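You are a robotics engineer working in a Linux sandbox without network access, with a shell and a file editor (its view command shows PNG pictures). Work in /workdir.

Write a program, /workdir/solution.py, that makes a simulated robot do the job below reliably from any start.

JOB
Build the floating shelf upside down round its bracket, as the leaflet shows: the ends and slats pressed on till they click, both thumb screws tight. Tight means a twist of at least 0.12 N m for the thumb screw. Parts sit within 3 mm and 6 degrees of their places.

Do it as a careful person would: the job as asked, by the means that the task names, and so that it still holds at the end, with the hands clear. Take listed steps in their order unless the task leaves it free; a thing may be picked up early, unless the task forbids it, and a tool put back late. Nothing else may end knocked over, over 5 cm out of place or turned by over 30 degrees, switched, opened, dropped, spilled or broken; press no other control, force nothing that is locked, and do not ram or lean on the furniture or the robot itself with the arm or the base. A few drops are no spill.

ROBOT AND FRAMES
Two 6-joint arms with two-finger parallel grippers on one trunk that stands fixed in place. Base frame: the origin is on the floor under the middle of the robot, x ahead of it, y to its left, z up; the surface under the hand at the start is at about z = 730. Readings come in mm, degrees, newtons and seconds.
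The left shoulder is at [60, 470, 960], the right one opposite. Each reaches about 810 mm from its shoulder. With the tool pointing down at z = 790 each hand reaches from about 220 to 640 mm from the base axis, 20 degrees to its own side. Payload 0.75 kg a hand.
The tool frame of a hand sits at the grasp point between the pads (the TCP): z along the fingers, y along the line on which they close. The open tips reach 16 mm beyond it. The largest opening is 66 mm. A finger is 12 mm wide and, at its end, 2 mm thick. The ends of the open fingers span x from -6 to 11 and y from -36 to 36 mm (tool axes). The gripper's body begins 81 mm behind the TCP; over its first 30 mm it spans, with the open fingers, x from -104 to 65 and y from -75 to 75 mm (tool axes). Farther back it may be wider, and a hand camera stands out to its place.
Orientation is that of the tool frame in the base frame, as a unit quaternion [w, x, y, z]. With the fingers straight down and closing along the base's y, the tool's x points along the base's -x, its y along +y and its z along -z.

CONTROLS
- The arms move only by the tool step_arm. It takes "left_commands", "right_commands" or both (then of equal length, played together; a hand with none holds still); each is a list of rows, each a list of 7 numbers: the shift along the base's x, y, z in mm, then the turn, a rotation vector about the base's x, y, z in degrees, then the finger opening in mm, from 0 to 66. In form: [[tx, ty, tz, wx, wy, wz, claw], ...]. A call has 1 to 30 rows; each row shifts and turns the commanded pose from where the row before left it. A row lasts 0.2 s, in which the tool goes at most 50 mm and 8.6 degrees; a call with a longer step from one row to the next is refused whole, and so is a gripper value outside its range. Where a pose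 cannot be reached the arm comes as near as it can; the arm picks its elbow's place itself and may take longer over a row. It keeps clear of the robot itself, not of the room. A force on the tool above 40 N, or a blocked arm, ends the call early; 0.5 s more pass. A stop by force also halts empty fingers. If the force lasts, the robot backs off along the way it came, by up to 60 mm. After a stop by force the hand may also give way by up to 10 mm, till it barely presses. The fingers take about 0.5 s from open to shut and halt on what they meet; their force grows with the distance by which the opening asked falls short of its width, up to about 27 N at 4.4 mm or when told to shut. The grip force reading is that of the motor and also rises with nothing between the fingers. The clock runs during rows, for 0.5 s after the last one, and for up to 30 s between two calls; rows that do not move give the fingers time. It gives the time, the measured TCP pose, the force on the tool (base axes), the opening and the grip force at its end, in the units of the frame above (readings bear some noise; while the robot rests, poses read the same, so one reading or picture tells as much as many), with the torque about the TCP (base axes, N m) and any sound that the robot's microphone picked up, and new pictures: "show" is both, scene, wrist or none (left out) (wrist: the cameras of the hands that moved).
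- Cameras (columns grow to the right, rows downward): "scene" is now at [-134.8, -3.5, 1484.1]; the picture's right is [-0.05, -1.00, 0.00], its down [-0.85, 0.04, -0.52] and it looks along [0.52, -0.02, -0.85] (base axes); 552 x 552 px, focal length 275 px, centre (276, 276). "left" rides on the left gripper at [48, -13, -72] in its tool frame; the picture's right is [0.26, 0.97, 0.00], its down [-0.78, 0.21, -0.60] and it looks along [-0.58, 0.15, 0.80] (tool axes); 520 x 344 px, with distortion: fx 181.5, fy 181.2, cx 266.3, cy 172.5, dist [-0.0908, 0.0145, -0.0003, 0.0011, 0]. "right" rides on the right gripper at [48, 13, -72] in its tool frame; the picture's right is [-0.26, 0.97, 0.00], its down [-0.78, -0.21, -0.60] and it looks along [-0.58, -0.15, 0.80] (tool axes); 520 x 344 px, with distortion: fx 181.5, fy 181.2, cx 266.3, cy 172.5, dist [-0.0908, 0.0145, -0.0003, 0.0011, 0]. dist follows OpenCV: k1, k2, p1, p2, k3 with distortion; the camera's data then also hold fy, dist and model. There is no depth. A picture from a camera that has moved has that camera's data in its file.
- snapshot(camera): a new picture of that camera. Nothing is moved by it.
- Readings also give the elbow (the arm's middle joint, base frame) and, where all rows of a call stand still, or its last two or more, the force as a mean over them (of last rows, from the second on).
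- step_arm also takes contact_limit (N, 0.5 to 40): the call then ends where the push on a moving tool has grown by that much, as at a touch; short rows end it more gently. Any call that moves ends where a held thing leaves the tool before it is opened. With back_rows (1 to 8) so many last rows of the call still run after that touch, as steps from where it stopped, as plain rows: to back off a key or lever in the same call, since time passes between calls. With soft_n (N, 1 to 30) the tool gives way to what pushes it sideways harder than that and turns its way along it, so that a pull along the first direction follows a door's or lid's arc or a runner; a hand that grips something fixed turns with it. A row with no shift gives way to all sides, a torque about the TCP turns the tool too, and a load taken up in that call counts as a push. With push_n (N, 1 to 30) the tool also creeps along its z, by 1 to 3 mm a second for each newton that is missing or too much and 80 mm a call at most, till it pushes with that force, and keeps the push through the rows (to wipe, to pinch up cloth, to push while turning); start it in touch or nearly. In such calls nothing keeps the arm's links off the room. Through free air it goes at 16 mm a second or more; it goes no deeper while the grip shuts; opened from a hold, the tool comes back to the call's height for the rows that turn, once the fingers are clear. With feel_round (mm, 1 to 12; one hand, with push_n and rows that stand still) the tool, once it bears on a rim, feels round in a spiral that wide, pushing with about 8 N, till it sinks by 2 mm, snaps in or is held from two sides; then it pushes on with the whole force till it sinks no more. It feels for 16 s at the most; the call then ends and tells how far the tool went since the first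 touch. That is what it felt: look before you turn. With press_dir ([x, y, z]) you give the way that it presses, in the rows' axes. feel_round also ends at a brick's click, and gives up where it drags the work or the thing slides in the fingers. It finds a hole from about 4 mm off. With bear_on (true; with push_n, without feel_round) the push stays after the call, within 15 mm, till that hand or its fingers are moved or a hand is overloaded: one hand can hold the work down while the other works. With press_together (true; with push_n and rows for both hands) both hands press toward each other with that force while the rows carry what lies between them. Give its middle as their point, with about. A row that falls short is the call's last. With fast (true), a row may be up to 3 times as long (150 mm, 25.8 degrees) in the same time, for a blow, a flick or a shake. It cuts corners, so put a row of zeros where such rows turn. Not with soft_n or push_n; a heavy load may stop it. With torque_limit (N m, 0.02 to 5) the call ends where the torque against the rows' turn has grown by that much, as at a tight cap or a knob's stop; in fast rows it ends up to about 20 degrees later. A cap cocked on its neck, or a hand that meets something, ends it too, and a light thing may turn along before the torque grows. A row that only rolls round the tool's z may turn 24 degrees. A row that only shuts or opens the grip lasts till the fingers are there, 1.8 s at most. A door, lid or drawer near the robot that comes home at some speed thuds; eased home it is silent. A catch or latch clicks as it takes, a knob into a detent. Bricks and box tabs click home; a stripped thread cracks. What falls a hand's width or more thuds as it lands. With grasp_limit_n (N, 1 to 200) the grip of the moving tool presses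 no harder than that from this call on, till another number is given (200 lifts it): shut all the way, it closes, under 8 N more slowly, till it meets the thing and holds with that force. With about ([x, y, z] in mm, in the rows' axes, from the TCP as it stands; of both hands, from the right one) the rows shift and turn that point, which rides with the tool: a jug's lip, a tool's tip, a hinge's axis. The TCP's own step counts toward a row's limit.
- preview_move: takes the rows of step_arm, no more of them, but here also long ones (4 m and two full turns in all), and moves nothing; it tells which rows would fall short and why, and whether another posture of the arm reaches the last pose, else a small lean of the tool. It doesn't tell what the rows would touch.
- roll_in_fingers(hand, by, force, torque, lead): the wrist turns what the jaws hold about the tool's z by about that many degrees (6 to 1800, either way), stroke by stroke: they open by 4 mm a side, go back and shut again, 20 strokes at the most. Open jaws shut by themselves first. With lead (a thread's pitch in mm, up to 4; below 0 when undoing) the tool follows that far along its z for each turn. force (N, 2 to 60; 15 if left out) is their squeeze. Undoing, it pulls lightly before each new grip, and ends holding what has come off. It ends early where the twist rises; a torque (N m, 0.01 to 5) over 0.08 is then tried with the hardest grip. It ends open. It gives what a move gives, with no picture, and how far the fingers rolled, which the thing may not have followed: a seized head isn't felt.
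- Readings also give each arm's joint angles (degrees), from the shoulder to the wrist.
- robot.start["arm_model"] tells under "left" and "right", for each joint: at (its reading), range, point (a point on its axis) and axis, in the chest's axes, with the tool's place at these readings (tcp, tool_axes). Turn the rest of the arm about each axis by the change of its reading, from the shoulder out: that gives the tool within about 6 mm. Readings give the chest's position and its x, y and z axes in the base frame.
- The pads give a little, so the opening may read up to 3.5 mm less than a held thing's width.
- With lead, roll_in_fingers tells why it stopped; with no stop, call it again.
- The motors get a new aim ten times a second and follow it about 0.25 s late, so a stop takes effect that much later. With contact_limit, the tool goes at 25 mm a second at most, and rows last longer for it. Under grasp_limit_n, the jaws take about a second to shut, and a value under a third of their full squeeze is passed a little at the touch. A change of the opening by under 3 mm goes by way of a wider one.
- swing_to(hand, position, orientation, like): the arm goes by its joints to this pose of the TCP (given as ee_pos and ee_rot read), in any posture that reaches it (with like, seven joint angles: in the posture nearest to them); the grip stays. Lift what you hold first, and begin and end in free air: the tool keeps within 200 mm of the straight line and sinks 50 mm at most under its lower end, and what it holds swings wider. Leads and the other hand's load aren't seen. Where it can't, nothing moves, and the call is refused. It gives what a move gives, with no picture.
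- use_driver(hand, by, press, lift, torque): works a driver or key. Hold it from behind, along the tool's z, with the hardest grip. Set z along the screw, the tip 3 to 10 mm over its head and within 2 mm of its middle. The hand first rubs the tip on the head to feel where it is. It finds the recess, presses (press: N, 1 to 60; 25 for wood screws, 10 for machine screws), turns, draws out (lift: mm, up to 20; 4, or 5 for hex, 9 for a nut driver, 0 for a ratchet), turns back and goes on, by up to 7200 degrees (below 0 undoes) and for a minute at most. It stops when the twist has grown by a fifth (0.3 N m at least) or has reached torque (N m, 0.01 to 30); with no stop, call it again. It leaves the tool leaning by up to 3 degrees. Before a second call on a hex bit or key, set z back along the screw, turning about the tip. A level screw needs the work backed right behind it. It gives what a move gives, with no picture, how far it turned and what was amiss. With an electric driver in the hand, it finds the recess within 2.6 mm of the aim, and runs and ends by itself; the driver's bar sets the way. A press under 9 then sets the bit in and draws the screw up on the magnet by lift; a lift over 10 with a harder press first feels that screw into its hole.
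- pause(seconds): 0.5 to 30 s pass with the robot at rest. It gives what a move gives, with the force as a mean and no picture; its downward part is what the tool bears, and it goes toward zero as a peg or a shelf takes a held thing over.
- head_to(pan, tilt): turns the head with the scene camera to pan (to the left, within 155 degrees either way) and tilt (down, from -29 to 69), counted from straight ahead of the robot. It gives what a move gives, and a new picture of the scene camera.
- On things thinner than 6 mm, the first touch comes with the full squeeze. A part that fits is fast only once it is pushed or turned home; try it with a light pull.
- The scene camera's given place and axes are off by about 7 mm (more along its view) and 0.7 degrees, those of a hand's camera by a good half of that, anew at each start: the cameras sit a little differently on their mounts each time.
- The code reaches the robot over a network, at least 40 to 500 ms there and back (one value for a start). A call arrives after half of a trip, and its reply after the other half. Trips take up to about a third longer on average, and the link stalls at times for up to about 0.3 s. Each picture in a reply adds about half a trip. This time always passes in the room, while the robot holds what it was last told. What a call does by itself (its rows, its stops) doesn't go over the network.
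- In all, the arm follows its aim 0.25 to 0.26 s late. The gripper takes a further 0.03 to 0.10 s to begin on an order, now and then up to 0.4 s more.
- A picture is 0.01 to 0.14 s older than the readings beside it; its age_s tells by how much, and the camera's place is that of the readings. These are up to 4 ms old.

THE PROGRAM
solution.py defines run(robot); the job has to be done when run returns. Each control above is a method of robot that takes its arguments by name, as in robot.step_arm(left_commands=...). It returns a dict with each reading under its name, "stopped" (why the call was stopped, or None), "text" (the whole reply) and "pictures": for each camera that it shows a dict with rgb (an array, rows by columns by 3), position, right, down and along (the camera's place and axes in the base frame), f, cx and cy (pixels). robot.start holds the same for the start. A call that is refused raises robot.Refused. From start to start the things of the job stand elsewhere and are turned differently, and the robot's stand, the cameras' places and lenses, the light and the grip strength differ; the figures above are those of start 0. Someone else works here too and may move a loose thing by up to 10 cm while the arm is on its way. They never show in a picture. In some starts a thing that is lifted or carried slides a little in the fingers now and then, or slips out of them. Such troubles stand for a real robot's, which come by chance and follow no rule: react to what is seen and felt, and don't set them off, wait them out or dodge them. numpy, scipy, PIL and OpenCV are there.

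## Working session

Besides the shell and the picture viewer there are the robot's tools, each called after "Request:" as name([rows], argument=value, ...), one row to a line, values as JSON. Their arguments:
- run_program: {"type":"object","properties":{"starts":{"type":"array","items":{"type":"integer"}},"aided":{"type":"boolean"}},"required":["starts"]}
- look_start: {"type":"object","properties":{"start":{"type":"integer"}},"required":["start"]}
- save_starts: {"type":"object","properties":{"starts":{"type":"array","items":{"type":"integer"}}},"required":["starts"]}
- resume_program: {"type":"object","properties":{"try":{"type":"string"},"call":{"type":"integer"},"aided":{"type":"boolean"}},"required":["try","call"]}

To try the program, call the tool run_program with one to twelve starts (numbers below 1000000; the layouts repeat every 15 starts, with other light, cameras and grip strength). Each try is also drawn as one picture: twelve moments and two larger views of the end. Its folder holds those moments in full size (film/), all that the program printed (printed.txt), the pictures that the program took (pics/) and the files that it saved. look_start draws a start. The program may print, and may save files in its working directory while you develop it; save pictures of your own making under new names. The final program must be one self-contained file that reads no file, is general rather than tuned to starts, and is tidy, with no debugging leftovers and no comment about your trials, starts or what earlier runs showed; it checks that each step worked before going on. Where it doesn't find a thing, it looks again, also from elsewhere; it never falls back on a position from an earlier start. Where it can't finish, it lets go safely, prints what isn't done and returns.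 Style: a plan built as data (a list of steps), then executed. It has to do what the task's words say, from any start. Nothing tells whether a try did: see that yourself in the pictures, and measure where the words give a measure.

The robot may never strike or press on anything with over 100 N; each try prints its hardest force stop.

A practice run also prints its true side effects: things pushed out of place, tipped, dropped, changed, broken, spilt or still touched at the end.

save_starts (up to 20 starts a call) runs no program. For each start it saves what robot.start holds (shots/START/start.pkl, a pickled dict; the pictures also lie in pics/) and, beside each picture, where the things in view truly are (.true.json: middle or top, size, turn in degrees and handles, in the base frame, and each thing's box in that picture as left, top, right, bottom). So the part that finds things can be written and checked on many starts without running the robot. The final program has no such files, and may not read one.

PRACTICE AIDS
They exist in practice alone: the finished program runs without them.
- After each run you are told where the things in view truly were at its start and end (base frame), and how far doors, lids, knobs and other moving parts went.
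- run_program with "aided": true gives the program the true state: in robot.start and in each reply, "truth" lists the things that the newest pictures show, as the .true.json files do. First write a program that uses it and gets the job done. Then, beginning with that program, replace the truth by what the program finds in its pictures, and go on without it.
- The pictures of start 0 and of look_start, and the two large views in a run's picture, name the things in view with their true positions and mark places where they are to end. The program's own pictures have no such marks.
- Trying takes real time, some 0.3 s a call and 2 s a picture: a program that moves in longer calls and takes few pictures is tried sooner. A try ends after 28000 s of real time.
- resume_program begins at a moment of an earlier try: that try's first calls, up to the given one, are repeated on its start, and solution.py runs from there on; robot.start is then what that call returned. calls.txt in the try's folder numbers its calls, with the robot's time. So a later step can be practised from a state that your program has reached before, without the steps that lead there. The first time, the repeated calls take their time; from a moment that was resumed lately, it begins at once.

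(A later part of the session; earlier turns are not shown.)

```bash
cd /workdir && cat src/k_seating.py dev/hooks.py dev/common.py dev/x13.py dev/x14.py dev/build.py
```

```text
# ---------------------------------------------------------------- seating parts on the panel


class Seating:
    """Moves a held part near its seat.

    Offsets are in the seat's axes, with x and y counted away from the arm's shoulder. Dips are the
    angles by which the far end and the far side of the part hang low.
    """

    def __init__(self, bench, arm, seat):
        self.bench, self.arm, self.part, self.seat, self.clicks = bench, arm, arm.held, seat, arm.clicks
        way = outward(arm, self.place) @ self.place[:3, :3]
        self.signs, self.out = np.where(way < -1e-3, -1, 1), abs(way)
        self.signs[2] = 1
        self.side = np.cross(Z, self.out)

    @property
    def place(self):
        return self.bench.panel.pose @ self.seat

    @property
    def offset(self):
        return gap(self.place, self.part.pose)[:3] * self.signs

    @property
    def clicked(self):
        return self.arm.clicks > self.clicks

    def tool(self, offset, dips=(0, 0), yaw=0.0):
        angles = -self.signs[1] * dips[1], self.signs[0] * dips[0], yaw
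        return tool_for(self.arm, self.place @ twist(np.r_[self.signs * offset, angles]))

    def hover(self, offset, dips=(0, 0), above=32):
        """Comes down to an offset, with looks on the way."""
        slope = Z - 0.2 * self.out
        travel(self.bench, self.arm, self.tool(offset + above * slope, dips), 12)
        self.bench.check_panel(self.arm)
        for height in (16, 7):
            self.arm.glide(self.tool(offset + height * slope, dips), 4)
            self.bench.look(self.arm)
        self.arm.glide(self.tool(offset, dips), 4)
        say('hover', offset, self.offset)

    def bear(self, spots, force, dips=(0, 0)):
        """Passes over some spots while bearing down. Tells how far the part sank."""
        height = self.offset[2]
        self.arm.through([self.tool(np.r_[spot[:2], height], dips) for spot in spots],
                         push=load(self.arm, -force * Z, self.part.pose[:3, 3]))
        say(' bear', spots[-1][:2], force, gap(self.place, self.part.pose) * np.r_[self.signs, 1, 1, 1], tru(self.arm, self.part.name[:4]))
        return height - self.offset[2]

    def sweep(self, rim, dips, way, dither, back=2.2):
        """Creeps along a way with a low corner bearing on the rim, and levels the part as it sinks in."""
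        along, share, sunk = -back, 1.0, self.bear([-back * way] * 3, 3, dips)
        for _ in range(20):
            inside = self.offset[2] < rim - 2.2
            share = max(0.0, share - 0.34 * inside)
            step = 0.8 * (sunk < 1 or share > 0)
            spots = [(along + step * k / 6) * way + np.sin(k * np.pi / 3) * dither for k in range(1, 7)]
            along, sunk = along + step, self.bear(spots, 3 + 1.5 * inside, np.multiply(dips, share))
            if self.clicked or along > 5 or (share == 0 and sunk < 1 and self.offset[2] < 2.5):
                break

    def leave(self):
        """Takes the load off, lets go and tells whether the part is seen to sit in its seat."""
        self.bear([self.offset] * 2, 1)
        let_go(self.bench, self.arm, self.bench.panel)
        self.arm.grip(FULL_OPENING)
        return is_seated(self.bench, self.arm, self.part, self.seat)


def is_seated(bench, arm, part, seat):
    part.put(bench.panel.pose @ seat, bench.panel)
    bench.check_panel(arm)
    view = bench.look(arm, {part: part.level_spread(1.2, 1, 2, 2)})
    misses = carry(part.link.value, part.shape.corners) - carry(seat, part.shape.corners)
    say('FINAL', part.name, gap(seat, part.link.value), 'worst', abs(misses).max(0), agreement([view], part))
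    if agreement([view], part)[0] > 0.5 and norm(misses).max() < 3.2:
        part.link.value = seat
        return True
    part.put(part.pose)
    return False


def lowest(part, dips):
    """How far a part's low corner hangs under the middle of its foot."""
    return np.radians(dips) @ part.shape.high[:2]


def seat_rib(job):
    rim = 5 + lowest(job.part, (3, 3))
    job.hover((rim + 3) * Z - 2.8 * job.out, (3, 3))
    job.sweep(rim, (3, 3), job.out, 2.5 * job.side)
    job.bear([job.offset + 1.0 * X] * 3, 5)
    return job.leave()


def seat_end(job):
    rim = 6 + lowest(job.part, (1, 2))
    job.hover((rim + 3) * Z - 2.8 * job.out, (1, 2), 40)
    job.sweep(rim, (1, 2), job.out, 2.5 * job.side)
    job.bear([job.offset] * 3, 8)
    return job.leave() and job.clicked


def seat_spar(job):
    """Pecks till the spar's notches take the ribs, then slides it along them into theirs.

    It is never slid lengthwise while it bears on the ribs, for that would roll them over.
    """
    job.hover(np.array([0, -5, 35.0]))
    for tried, x in enumerate(np.resize([0, 0.7, -0.7, 0, 1.4, -1.4, 0.4, 2.1, -2.1], 27)):
        if tried:
            job.arm.glide(job.tool((x, -5, 42)), 4)
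            if tried % 3 == 0:
                job.bench.check_panel(job.arm)
            job.arm.glide(job.tool((x, -5, 35)), 3)
        stalls = 0
        while stalls < 2 and job.offset[2] > 25:
            stalls += job.bear([(x, -5)] * 2, 2.5 + stalls) < 1
        if job.offset[2] <= 25:
            break
    else:
        raise Trouble("the spar's notches did not take the ribs")
    for _ in range(8):
        if job.offset[2] < 15.5 or job.bear([(0, -4.5)] * 2, 4, (0, 2)) < 1:
            break
    job.sweep(14, (0, 2), Y, 0.8 * Y, 3.5)
    job.bear([(0, job.offset[1])] * 3, 6)
    return job.leave()
import pickle,os,time,traceback
np.set_printoptions(precision=2,suppress=True,linewidth=220)
START=int(os.getcwd().split('start')[-1]) if 'start' in os.getcwd() else 0
LOG=open('dev.txt','w',buffering=1) if 'start' in os.getcwd() else None
STATE={'t':0,'n':0,'calls':0}
def say(*a): print('[%d c%d]'%(STATE['t'],STATE['calls']),*[('%.2f'%x if isinstance(x,(float,np.floating)) else re.sub(r'(?<=\[) +|(?<= ) +| +(?=\])','',str(x))) for x in a],file=LOG)
def _draw(view,s=1.5):
    im=cv2.resize(np.ascontiguousarray(view.rgb[...,::-1]),None,fx=s,fy=s,interpolation=cv2.INTER_CUBIC)
    for m in gather([view],None,2,4):
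        hit=(m.strength*np.exp(-.5*(m.offsets/.9)**4)).max(1)
        for p,h in zip(m.pixels,hit): cv2.circle(im,tuple(np.int32(((p+.5)*s-.5)*16)),12,(0,255,0) if h>.3 else (255,0,255),-1,cv2.LINE_AA,4)
    return np.ascontiguousarray(im[::-1,::-1]) if view.rgb.shape[0]!=view.rgb.shape[1] else im
_look=Bench.look
def _hook_look(self,arm,sought=None,*a,**k):
    t=time.process_time(); before=arm.pose; old={p:p.link.value for p in self.parts}; v=_look(self,arm,sought,*a,**k); t=time.process_time()-t
    STATE['n']+=1; n=STATE['n']; im=_draw(v); cv2.putText(im,'%d t%d %s'%(n,STATE['t'],arm.hand),(4,14),0,.5,(0,255,255),1); cv2.imwrite('v%03d.jpg'%n,im)
    txt=' '.join('%s:%.2f/%d%s'%(p.name,*agreement([v],p),str(gap(old[p],p.link.value).round(1))+_terr(p)) for p in dict.fromkeys([*(sought or {}),*([arm.held] if arm.held else [])]) if p in old)
    say('  look',n,arm.hand[0],'%.1fs'%t,gap(before,arm.pose).round(1),txt)
    pickle.dump(dict(rgb=v.rgb,focal=v.focal,centre=v.centre,dist=v.dist,tool=arm.pose,mount=arm.mount.value,width=arm.width,hand=arm.hand,truth=STATE.get('truth'),old=[old.get(p) for p in self.parts],board=self.board.pose,parts=[(p.name,p.pose,'arm' if isinstance(p.on,Arm) else p.on and 'panel') for p in self.parts]),open('v%03d.pkl'%n,'wb'))
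    return v
Bench.look=_hook_look
CL=[]; _call=Arm.call
def _hook_call(self,control,**o):
    q=self.joints; r=_call(self,control,**o); CL.append((self.hand,control,o,q,self.joints,self.aim,self.wound,self.held and self.held.name,r['stopped'],r.get(self.hand+'_force'))); len(CL)%50 or pickle.dump(CL,open('cl.pkl','wb')); STATE['t']=r['t']; STATE['calls']+=1
    extra=[l for l in r['text'].split('\n') if not any(l.startswith(k) for k in ('t:','left_','right_','left j','right j','chest','head pan','truth'))]
    if extra or r['stopped']: say('  >>',control,r['stopped'],' | '.join(extra)[:600])
    return r
Arm.call=_hook_call
_view=Bench.view
class _Tap:
    def __init__(s,r): s.r=r
    def snapshot(s,**k): x=s.r.snapshot(**k); STATE['truth']=x.get('truth') or []; return x
def _hook_view(self,arm):
    STATE['calls']+=1; r=self.robot; self.robot=_Tap(r)
    try: return _view(self,arm)
    finally: self.robot=r
def _terr(p):
    T=[x for x in STATE.get('truth',[]) if dict(slat='plain',end='end piece').get(p.name,p.name) in x['name']]
    if not T: return ''
    x=min(T,key=lambda x:norm(p.middle-x['centre'])); tilt=np.degrees(np.arccos(np.clip(p.pose[2,2],-1,1)))
    return ' E%s t%.1f/%d'%(str((p.middle-x['centre']).round(1)),tilt,x['tilt'])
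Bench.view=_hook_view
def from_truth(bench,th):
    for x in th:
        c=x['centre']; n=x['name']; z=x['foot_top_z'][0]; at=lambda a,z=z: shift(c[0],c[1],z)@turn(Z,x['yaw']+a)
        if 'board' in n: bench.board=Body(BOARD,[Link(at(90,739))]); continue
        for key,name,shape,a in (('rib','rib',RIB,90),('spar','spar',SPAR,0),('end piece','end',END,90),('drilled','drilled',DRILLED,0),('plain slat','slat',SLAT,0),('panel','panel',PANEL,90),('bracket','bracket',BRACKET,90),('screw','screw',SCREW,0)):
            if key in n and not x['tilt']: bench.parts.append(Part(name,shape,at(a)))
    bench.panel=[p for p in bench.parts if p.name=='panel'][0]

def tru(arm,*keys):
    return ' '.join('%s(%d,%d,%d)y%dt%d'%(k[0],*x['centre'],x['yaw'],x['tilt']) for k in keys for x in arm.reply.get('truth') or [] if k in x['name'])
def rel(bench,part,seat): return gap(bench.panel.pose@seat,part.pose)
def setup(robot):
    bench=Bench(robot); from_truth(bench,robot.start['truth']); bx,by=bench.board.pose[:2,3]
    for arm in bench.arms: park(bench,arm)
    for arm in bench.arms:
        s=SIDES[arm.hand]; first=True
        for x,y,yaw,p in ((bx-90,by+200*s,-20*s,0),(bx-30,by+130*s,-50*s,20),(bx-60,by+200*s,-100*s,10)):
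            T=shift(x,y,890)@turn(Z,yaw)@turn(Y,-p)@DOWN
            while not np.isfinite(strain(arm,T)): T=moved(T,(-10,10*s,0))
            travel(bench,arm,T,10)
            if first: bench.calibrate_camera(arm); first=False
            bench.look(arm)
        park(bench,arm)
    return bench
def save(bench,name):
    st=dict(calls=STATE['calls'],n=STATE['n'],board=bench.board.pose,parts=[(p.name,p.link.value,p.on and (p.on.hand if isinstance(p.on,Arm) else 'panel'),p.grasp and GRASPS[p.shape].index(p.grasp),p.grasp and vars(p.grasp)) for p in bench.parts],
        arms={a.hand:{k:getattr(a,k) for k in ('errors','doubt','aim','wound','opening','joints')}|dict(mount=a.mount.value) for a in bench.arms})
    pickle.dump(st,open('state_%s.pkl'%name,'wb')); say('SAVED',name,'call',STATE['calls'])
def restore(robot,path):
    st=pickle.load(open(path,'rb')); robot.start['pictures'].update({h:robot.snapshot(camera=h)['pictures'][h] for h in SIDES}); bench=Bench(robot); bench.board=Body(BOARD,[Link(st['board'])])
    SH=dict(rib=RIB,spar=SPAR,end=END,drilled=DRILLED,slat=SLAT,panel=PANEL,bracket=BRACKET,screw=SCREW)
    for a in bench.arms:
        d=st['arms'][a.hand]; a.mount.value=d.pop('mount'); vars(a).update(d); a.read(robot.start)
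    bench.parts=[Part(n,SH[n],v) for n,v,*_ in st['parts']]; bench.panel=[p for p in bench.parts if p.name=='panel'][0]
    for p,(_,_,on,_,g) in zip(bench.parts,st['parts']):
        p.on=on and getattr(bench,on)
        if on in SIDES: p.on.held=p; p.grasp=Grasp(g['pose'],g['width'],g['cost'],g['droop'])
    STATE['calls']=st['calls']+2; STATE['n']=st['n']; return bench
def fetch(bench,name,seat,keep_out=[],lift_=0):
    panel=bench.panel; seats=[seat@turn(Z,a) for a in ((0,) if name=='bracket' else (0,180))]
    for _ in range(3):
        parts=[p for p in bench.parts if p.name==name and p.on is None]; goals=[Stop(bench,parts[0],panel.pose@s,1,lift_) for s in seats]
        stray=[p for p in parts if norm(p.pose[:3,3]-goals[0].place[:3,3])<15]
        if stray: parts=stray; goals=[Stop(bench,parts[0],panel.pose@s,1,lift_) for s in seats]
        cost,arm,grasp,part,s=min([(*choose_grasp(Stop(bench,p,p.pose),g),p,s) for p in parts for g,s in zip(goals,seats)],key=lambda o:o[0])
        if arm:
            say('PICK',name,cost,arm.hand,gap(np.eye(4),grasp.pose)); pick(bench,arm,part,grasp); lift(bench,arm); return arm,s
        t=time.process_time(); cost,arm,grasp,place,part=min([(*best_spot(bench,p,keep_out,goals),p) for p in parts],key=lambda o:o[0]); say('VIA',name,cost,arm and arm.hand,place[:3,3],heading(place),time.process_time()-t)
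        pick(bench,arm,part,grasp); lift(bench,arm); put_down(bench,arm,place)
def fit_part(bench,name,seat,how,lift_=0):
    for _ in range(3):
        arm,s=fetch(bench,name,seat,lift_=lift_)
        if how(Seating(bench,arm,s)): return
    raise Trouble(name)
def first_stage(robot):
    bench=setup(robot); panel=bench.panel
    target=bench.board.pose@shift(16,{50:-25,-50:20,-100:35,-150:-35}.get(round(bench.board.pose[1,3]),0),0)
    lane=[Body(Shape([(-60,60,-170,170,0,40)]),[Link(between(panel.pose,target,k))]) for k in (0,.5,1)]
    for part in bench.parts:
        if part.name in('rib','end','screw','spar') and min(b.shape.clearance(carry(inverse(b.pose)@part.pose,part.shape.points)).min() for b in lane)<4:
            cost,arm,grasp,place=best_spot(bench,part,lane); say('CLEAR',part.name,cost,arm and arm.hand,place[:3,3],heading(place))
            pick(bench,arm,part,grasp); lift(bench,arm); put_down(bench,arm,place)
    drag(bench,target); say('dragged',gap(target,panel.pose)); save(bench,'drag')
    for y in GROOVES: fit_part(bench,'rib',shift(-4,y,5),seat_rib)
    save(bench,'ribs')
    fit_part(bench,'spar',shift(-4,0,10)@turn(Z,90),seat_spar); save(bench,'spar')
    for y in DOWELS: fit_part(bench,'end',shift(-4,y,10),seat_end)
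    for a in bench.arms: park(bench,a)
    save(bench,'ends'); return bench
def seat_bracket(job):
    arm,bench=job.arm,job.bench; job.signs=np.ones(3); part=job.part
    def st(tag): say(tag,gap(job.place,part.pose),tru(arm,'bracket','spar','panel'),arm.reply[arm.hand+'_force'])
    x0=-51.5; pitch=-2
    def at(x,y,z,p): return tool_for(arm,job.place@shift(x+50,y,z+16)@turn(Y,p)@shift(-50,0,-16))
    def tip(): return carry(inverse(job.place)@part.pose,(50,0,16))-(50,0,16)
    travel(bench,arm,at(x0-14,0,25,pitch),8); bench.check_panel(arm); st('above')
    for n in range(6):
        y=(0,1,-1,0,2,-2)[n]
        arm.glide(at(x0-9,y,8,pitch),4); bench.check_panel(arm); arm.glide(at(x0-4,y,4.5,pitch),3); bench.look(arm); st('near')
        for k in range(8):
            x=x0+min(k,3)*1.2; z=3.5-k*1.0
            arm.through([at(x,y+d,z,pitch) for d in (.7,-.7,0)],push=np.zeros(6)); st(' feel %.1f %.1f %s'%(x,z,tip()))
        arm.glide(at(x0+10,y,-1,pitch/2),1.5,push=np.zeros(6)); st('in?')
        before=bench.panel.pose; bench.check_panel(arm); say('panel moved',gap(before,bench.panel.pose),tip())
        if tip()[0]>x0+5: break
    for x in (-30,-20,-10,-3,1):
        arm.glide(at(x,0,0,0),2); st('slide'); bench.check_panel(arm)
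    let_go(bench,arm,bench.panel); arm.grip(66); r=is_seated(bench,arm,part,job.seat); st('done'); return True
def run(robot):
    bench=first_stage(robot)
    fit_part(bench,'bracket',shift(-8.5,0,10.3),seat_bracket)
    for a in bench.arms: park(bench,a)
    save(bench,'bracket')
import glob,sys
# build.py [upto-letter] [extra files]: concatenates src into solution.py
up=sys.argv[1] if len(sys.argv)>1 else 'z'
t=''.join(open(f).read().rstrip('\n')+'\n\n\n' for f in sorted(glob.glob('/workdir/src/*.py')) if f.split('/')[-1][0]<=up)+''.join(open(f).read().rstrip('\n')+'\n\n\n' for f in sys.argv[2:])
open('/workdir/solution.py','w').write(t.rstrip('\n')+'\n'); compile(t,'solution.py','exec'); print(t.count('\n'),'lines')
```

```bash
cd /workdir && cat dev/lib.py dev/mont.py; ls runs/023_start1 | head -80; ls shots/0 shots/0/pics; cat shots/0/pics/*scene.true.json | head -60
```

```text
import glob,pickle,sys,time,os
for _f in sorted(glob.glob('/workdir/src/*.py')): exec(compile(open(_f).read(),_f,'exec'))
np.set_printoptions(precision=2,suppress=True,linewidth=190)
def camT(pic):
    u,_,v=np.linalg.svd(np.stack([pic['right'],pic['down'],pic['along']],1)); return pose(u@v,pic['position'])
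def readT(st,h):
    q=st[h+'_ee_rot']; return pose(Rotation.from_quat([*q[1:],q[0]]).as_matrix(),st[h+'_ee_pos'])
def draw(view,bodies=None,s=1.2,rot=True,text='',gamma=1):
    im=cv2.resize(np.ascontiguousarray(view.rgb[...,::-1]),None,fx=s,fy=s,interpolation=cv2.INTER_CUBIC)
    if gamma!=1: im=(255*(im/255.)**gamma).astype(np.uint8)
    for m in gather([view],bodies,2,3 if s>1.5 else 4):
        hit=(m.strength*np.exp(-.5*(m.offsets/.9)**4)).max(1)
        for p,h in zip(m.pixels,hit): cv2.circle(im,tuple(np.int32(((p+.5)*s-.5)*16)),12,(0,255,0) if h>.3 else (255,0,255),-1,cv2.LINE_AA,4)
    if rot and view.rgb.shape[0]!=view.rgb.shape[1]: im=np.ascontiguousarray(im[::-1,::-1])
    cv2.putText(im,str(text),(4,14),0,.5,(0,255,255),1)
    return im
def sheet(ims,cols,name='/workdir/pics/a.png'):
    h=max(i.shape[0] for i in ims); w=max(i.shape[1] for i in ims)
    W=np.zeros((h*((len(ims)+cols-1)//cols),w*cols,3),np.uint8)
    for k,i in enumerate(ims): W[k//cols*h:k//cols*h+i.shape[0],k%cols*w:k%cols*w+i.shape[1]]=i
    cv2.imwrite(name,W)
def survey(s): return [e for e in pickle.load(open(glob.glob(f'/workdir/runs/00[67]_start{s}/log.pkl')[0],'rb')) if 'pic' in e]
def truths(L):
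    th={}
    for e in L:
        for x in e['truth'] or []: th[(x['name'],tuple(x['centre']))]=x
    return list(th.values())
def true_bodies(th):
    B=[]
    for x in th:
        c=x['centre']; n=x['name']; z=x['foot_top_z'][0]; k=None
        if x['tilt']: continue
        if 'rib' in n: k='RIB',shift(c[0],c[1],z)@turn(Z,x['yaw']+90)
        if 'spar' in n: k='SPAR',shift(c[0],c[1],z)@turn(Z,x['yaw'])
        if 'end piece' in n: k='END',shift(c[0],c[1],z)@turn(Z,x['yaw']+90)
        if 'slat' in n: k=('DRILLED' if 'drill' in n and 'DRILLED' in globals() else 'SLAT'),shift(c[0],c[1],z)@turn(Z,x['yaw'])
        if 'panel' in n: k='PANEL',shift(c[0],c[1],z)@turn(Z,x['yaw']+90)
        if 'board' in n: k='BOARD',shift(c[0],c[1],739)@turn(Z,x['yaw']+90)
        if 'bracket' in n and 'BRACKET' in globals(): k='BRACKET',shift(c[0],c[1],z)@turn(Z,x['yaw']+90)
        if 'screw' in n and 'SCREW' in globals(): k='SCREW',shift(c[0],c[1],z)
        if k: b=Body(globals()[k[0]],[Link(k[1])]); b.name=k[0]; B.append(b)
    return B
MOUNTS=pickle.load(open('/workdir/dev/mounts.pkl','rb'))
def hand_view(e,s,B,mount=None):
    h=e['cam']; t=Link(readT(e['state'],h)); w=e['state'][h+'_gripper_width']
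    v=View(e['pic'],[t,mount or Link(MOUNTS[s,h])],B+[Body(FINGER,[t,Link(finger_pose(sd,w))],1.0) for sd in (-1,1)]); v.tool=t; v.read=t.value; v.h=h; v.q=np.delete(e['state'][h+'_joint angles'],2); return v
def ortho(v,T,ur,vr,s=4,grid=10,gamma=1,text=''):
    U,W=np.meshgrid(np.arange(ur[0],ur[1],1/s),np.arange(vr[1],vr[0],-1/s)); P=carry(inverse(v.pose)@T,np.stack([U,W,0*U],-1))
    uv=v.project(P).astype(np.float32); uv[P[...,2]<10]=-9
    im=cv2.remap(np.ascontiguousarray(v.rgb[...,::-1]),uv,None,cv2.INTER_CUBIC); im=(255*(im/255.)**gamma).astype(np.uint8)
    for u in range(int(np.ceil(ur[0]/grid))*grid,int(ur[1]),grid):
        x=int(round((u-ur[0])*s)); im[::3,x]=(255,0,0) ; 
        if u%(2*grid)==0: cv2.putText(im,str(u),(x+1,im.shape[0]-3),0,.35,(0,0,255))
    for w in range(int(np.ceil(vr[0]/grid))*grid+0,int(vr[1]),grid):
        y=min(int(round((vr[1]-w)*s)),im.shape[0]-1); im[y,::3]=(255,0,0)
        if w%(2*grid)==0: cv2.putText(im,str(w),(1,y-1),0,.35,(0,0,255))
    cv2.putText(im,str(text),(30,12),0,.45,(0,255,255))
    return im
def plot(series,w=400,h=260,title='',xr=None,yr=None,lines=True):
    im=np.full((h,w,3),255,np.uint8); X_=np.concatenate([s[0] for s in series]); Y_=np.concatenate([s[1] for s in series])
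    x0,x1=xr or (X_.min(),X_.max()+1e-9); y0,y1=yr or (Y_.min(),Y_.max()+1e-9)
    f=lambda x,y:(int(40+(x-x0)/(x1-x0)*(w-50)),int(h-20-(y-y0)/(y1-y0)*(h-40)))
    for v in np.linspace(y0,y1,5): cv2.line(im,f(x0,v),f(x1,v),(220,220,220)); cv2.putText(im,'%.2f'%v,(0,f(x0,v)[1]+3),0,.35,(0,0,0))
    for v in np.linspace(x0,x1,5): cv2.putText(im,'%.1f'%v,(f(v,y0)[0]-15,h-5),0,.35,(0,0,0))
    for k,s in enumerate(series):
        c=[(255,0,0),(0,0,255),(0,160,0),(200,0,200),(0,160,200),(100,100,100),(200,160,0),(0,0,0)][k%8]; P=[f(x,y) for x,y in zip(*s)]
        for a,b in zip(P,P[1:]):
            if lines: cv2.line(im,a,b,c,1,cv2.LINE_AA)
        for a in P: cv2.circle(im,a,2,c,-1)
    cv2.putText(im,title,(45,12),0,.45,(0,0,0)); return im
SHAPES=dict(rib=RIB,spar=SPAR,end=END,drilled=DRILLED,slat=SLAT,panel=PANEL,bracket=BRACKET,screw=SCREW)
def load_view(f):
    d=pickle.load(open(f,'rb')); tool=Link(d['tool']); parts=[]
    class A: link=tool
    for n,P,on in d['parts']:
        p=Part(n,SHAPES[n.split()[0]],P); parts.append(p)
        if on=='arm': p.put(P,A)
    fingers=[Body(FINGER,[tool,Link(finger_pose(s,d['width']))],1.0) for s in (-1,1)]
    v=View(dict(rgb=d['rgb'],f=d['focal'][0],fy=d['focal'][1],cx=d['centre'][0]+.5,cy=d['centre'][1]+.5,dist=d['dist']),[tool,Link(d['mount'])],[Body(BOARD,[Link(d['board'])])]+parts+fingers)
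    v.tool=tool; v.parts=parts; v.held=next((p for p in parts if p.on),None); v.fingers=fingers; v.d=d
    return v
def zoom(v,box,s=4,bodies=None,text=''):
    im=draw(v,bodies,s=s,rot=False)[box[1]*s:box[3]*s,box[0]*s:box[2]*s]; im=np.ascontiguousarray(im[::-1,::-1]); cv2.putText(im,str(text),(4,14),0,.5,(0,255,255),1); return im
import sys
from PIL import Image, ImageDraw
# usage: mont.py out cols scale rot files...
out,cols,scale,rot=sys.argv[1],int(sys.argv[2]),float(sys.argv[3]),int(sys.argv[4]); fs=sys.argv[5:]
ims=[]
for f in fs:
    crop=None
    if ':' in f:
        f,c=f.split(':'); crop=tuple(map(int,c.split(',')))
    im=Image.open(f).convert('RGB')
    if crop: im=im.crop(crop)
    if rot: im=im.rotate(rot,expand=True)
    im=im.resize((int(im.width*scale),int(im.height*scale)),Image.BICUBIC)
    ImageDraw.Draw(im).text((3,3),f.split('/')[-1],fill=(255,255,0))
    ims.append(im)
w=max(i.width for i in ims); h=max(i.height for i in ims)
W=Image.new('RGB',(w*cols,h*((len(ims)+cols-1)//cols)))
for k,i in enumerate(ims): W.paste(i,((k%cols)*w,(k//cols)*h))
W.save(out)
calls.txt
cl.pkl
dev.txt
film
film.png
pics
printed.txt
solution.py
state_drag.pkl
state_ribs.pkl
state_spar.pkl
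v001.jpg
v001.pkl
v002.jpg
v002.pkl
v003.jpg
v003.pkl
v004.jpg
v004.pkl
v005.jpg
v005.pkl
v006.jpg
v006.pkl
v007.jpg
v007.pkl
v008.jpg
v008.pkl
v009.jpg
v009.pkl
v010.jpg
v010.pkl
v011.jpg
v011.pkl
v012.jpg
v012.pkl
v013.jpg
v013.pkl
v014.jpg
v014.pkl
v015.jpg
v015.pkl
v016.jpg
v016.pkl
v017.jpg
v017.pkl
v018.jpg
v018.pkl
v019.jpg
v019.pkl
v020.jpg
v020.pkl
v021.jpg
v021.pkl
v022.jpg
v022.pkl
v023.jpg
v023.pkl
v024.jpg
v024.pkl
v025.jpg
v025.pkl
v026.jpg
v026.pkl
v027.jpg
v027.pkl
v028.jpg
v028.pkl
v029.jpg
v029.pkl
v030.jpg
v030.pkl
v031.jpg
v031.pkl
v032.jpg
v032.pkl
v033.jpg
v033.pkl
v034.jpg
v034.pkl
v035.jpg
shots/0:
pics
start.pkl

shots/0/pics:
000_left.json
000_left.png
000_left.true.json
000_right.json
000_right.png
000_right.true.json
000_scene.json
000_scene.png
000_scene.true.json
{"time_s": 0.0, "things": [{"name": "notched rib", "centre": [412.0, 195.0, 757.0], "size": [12.0, 96.0, 37.0], "yaw": -92.0, "tilt": 0, "foot_top_z": [739.0, 776.0], "box": [199, 233, 209, 264]}, {"name": "notched rib", "centre": [304.0, 247.0, 757.0], "size": [12.0, 96.0, 37.0], "yaw": -4.0, "tilt": 0, "foot_top_z": [739.0, 776.0], "box": [166, 273, 201, 283]}, {"name": "notched rib", "centre": [352.0, 295.0, 757.0], "size": [12.0, 96.0, 37.0], "yaw": -175.0, "tilt": 0, "foot_top_z": [739.0, 776.0], "box": [152, 259, 187, 271]}, {"name": "long spar", "centre": [425.0, 165.0, 755.0], "size": [300.0, 12.0, 32.0], "yaw": 0.0, "tilt": 0, "foot_top_z": [739.0, 771.0], "box": [208, 209, 219, 288]}, {"name": "wall bracket", "centre": [323.0, -50.0, 754.0], "size": [304.0, 100.0, 31.0], "yaw": -90.0, "tilt": 0, "foot_top_z": [739.0, 770.0], "box": [231, 254, 333, 288]}, {"name": "shelf end piece", "centre": [459.0, 255.0, 758.0], "size": [14.0, 111.0, 38.0], "yaw": 96.0, "tilt": 0, "foot_top_z":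 [739.0, 776.0], "box": [184, 222, 191, 255]}, {"name": "shelf end piece", "centre": [465.0, 295.0, 758.0], "size": [14.0, 111.0, 38.0], "yaw": -88.0, "tilt": 0, "foot_top_z": [739.0, 776.0], "box": [170, 221, 181, 254]}, {"name": "plain slat", "centre": [425.0, -388.0, 754.0], "size": [340.0, 55.0, 6.0], "yaw": 0.0, "tilt": 0, "foot_top_z": [751.0, 757.0], "box": [362, 203, 404, 286]}, {"name": "drilled slat", "centre": [425.0, -298.0, 754.0], "size": [340.0, 55.0, 6.0], "yaw": 0.0, "tilt": 0, "foot_top_z": [751.0, 757.0], "box": [337, 204, 374, 287]}, {"name": "thumb screw", "centre": [436.0, 348.0, 754.0], "size": [23.0, 23.0, 31.0], "yaw": -176.0, "tilt": 0, "foot_top_z": [739.0, 770.0], "box": [153, 239, 161, 248]}, {"name": "thumb screw", "centre": [418.0, -34.0, 754.0], "size": [23.0, 23.0, 31.0], "yaw": -84.0, "tilt": 0, "foot_top_z": [739.0, 770.0], "box": [271, 240, 279, 249]}, {"name": "floating shelf parts board", "centre": [425.0, -50.0, 746.0], "size": [800.0, 350.0, 33.0], "yaw": -90.0, "tilt": 0, "foot_top_z": [730.0, 763.0], "box": [149, 206, 413, 299]}, {"name": "shelf top panel", "centre": [524.0, -50.0, 763.0], "size": [340.0, 120.0, 48.0], "yaw": -90.0, "tilt": 0, "foot_top_z": [739.0, 787.0], "box": [228, 201, 329, 239]}]}
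```

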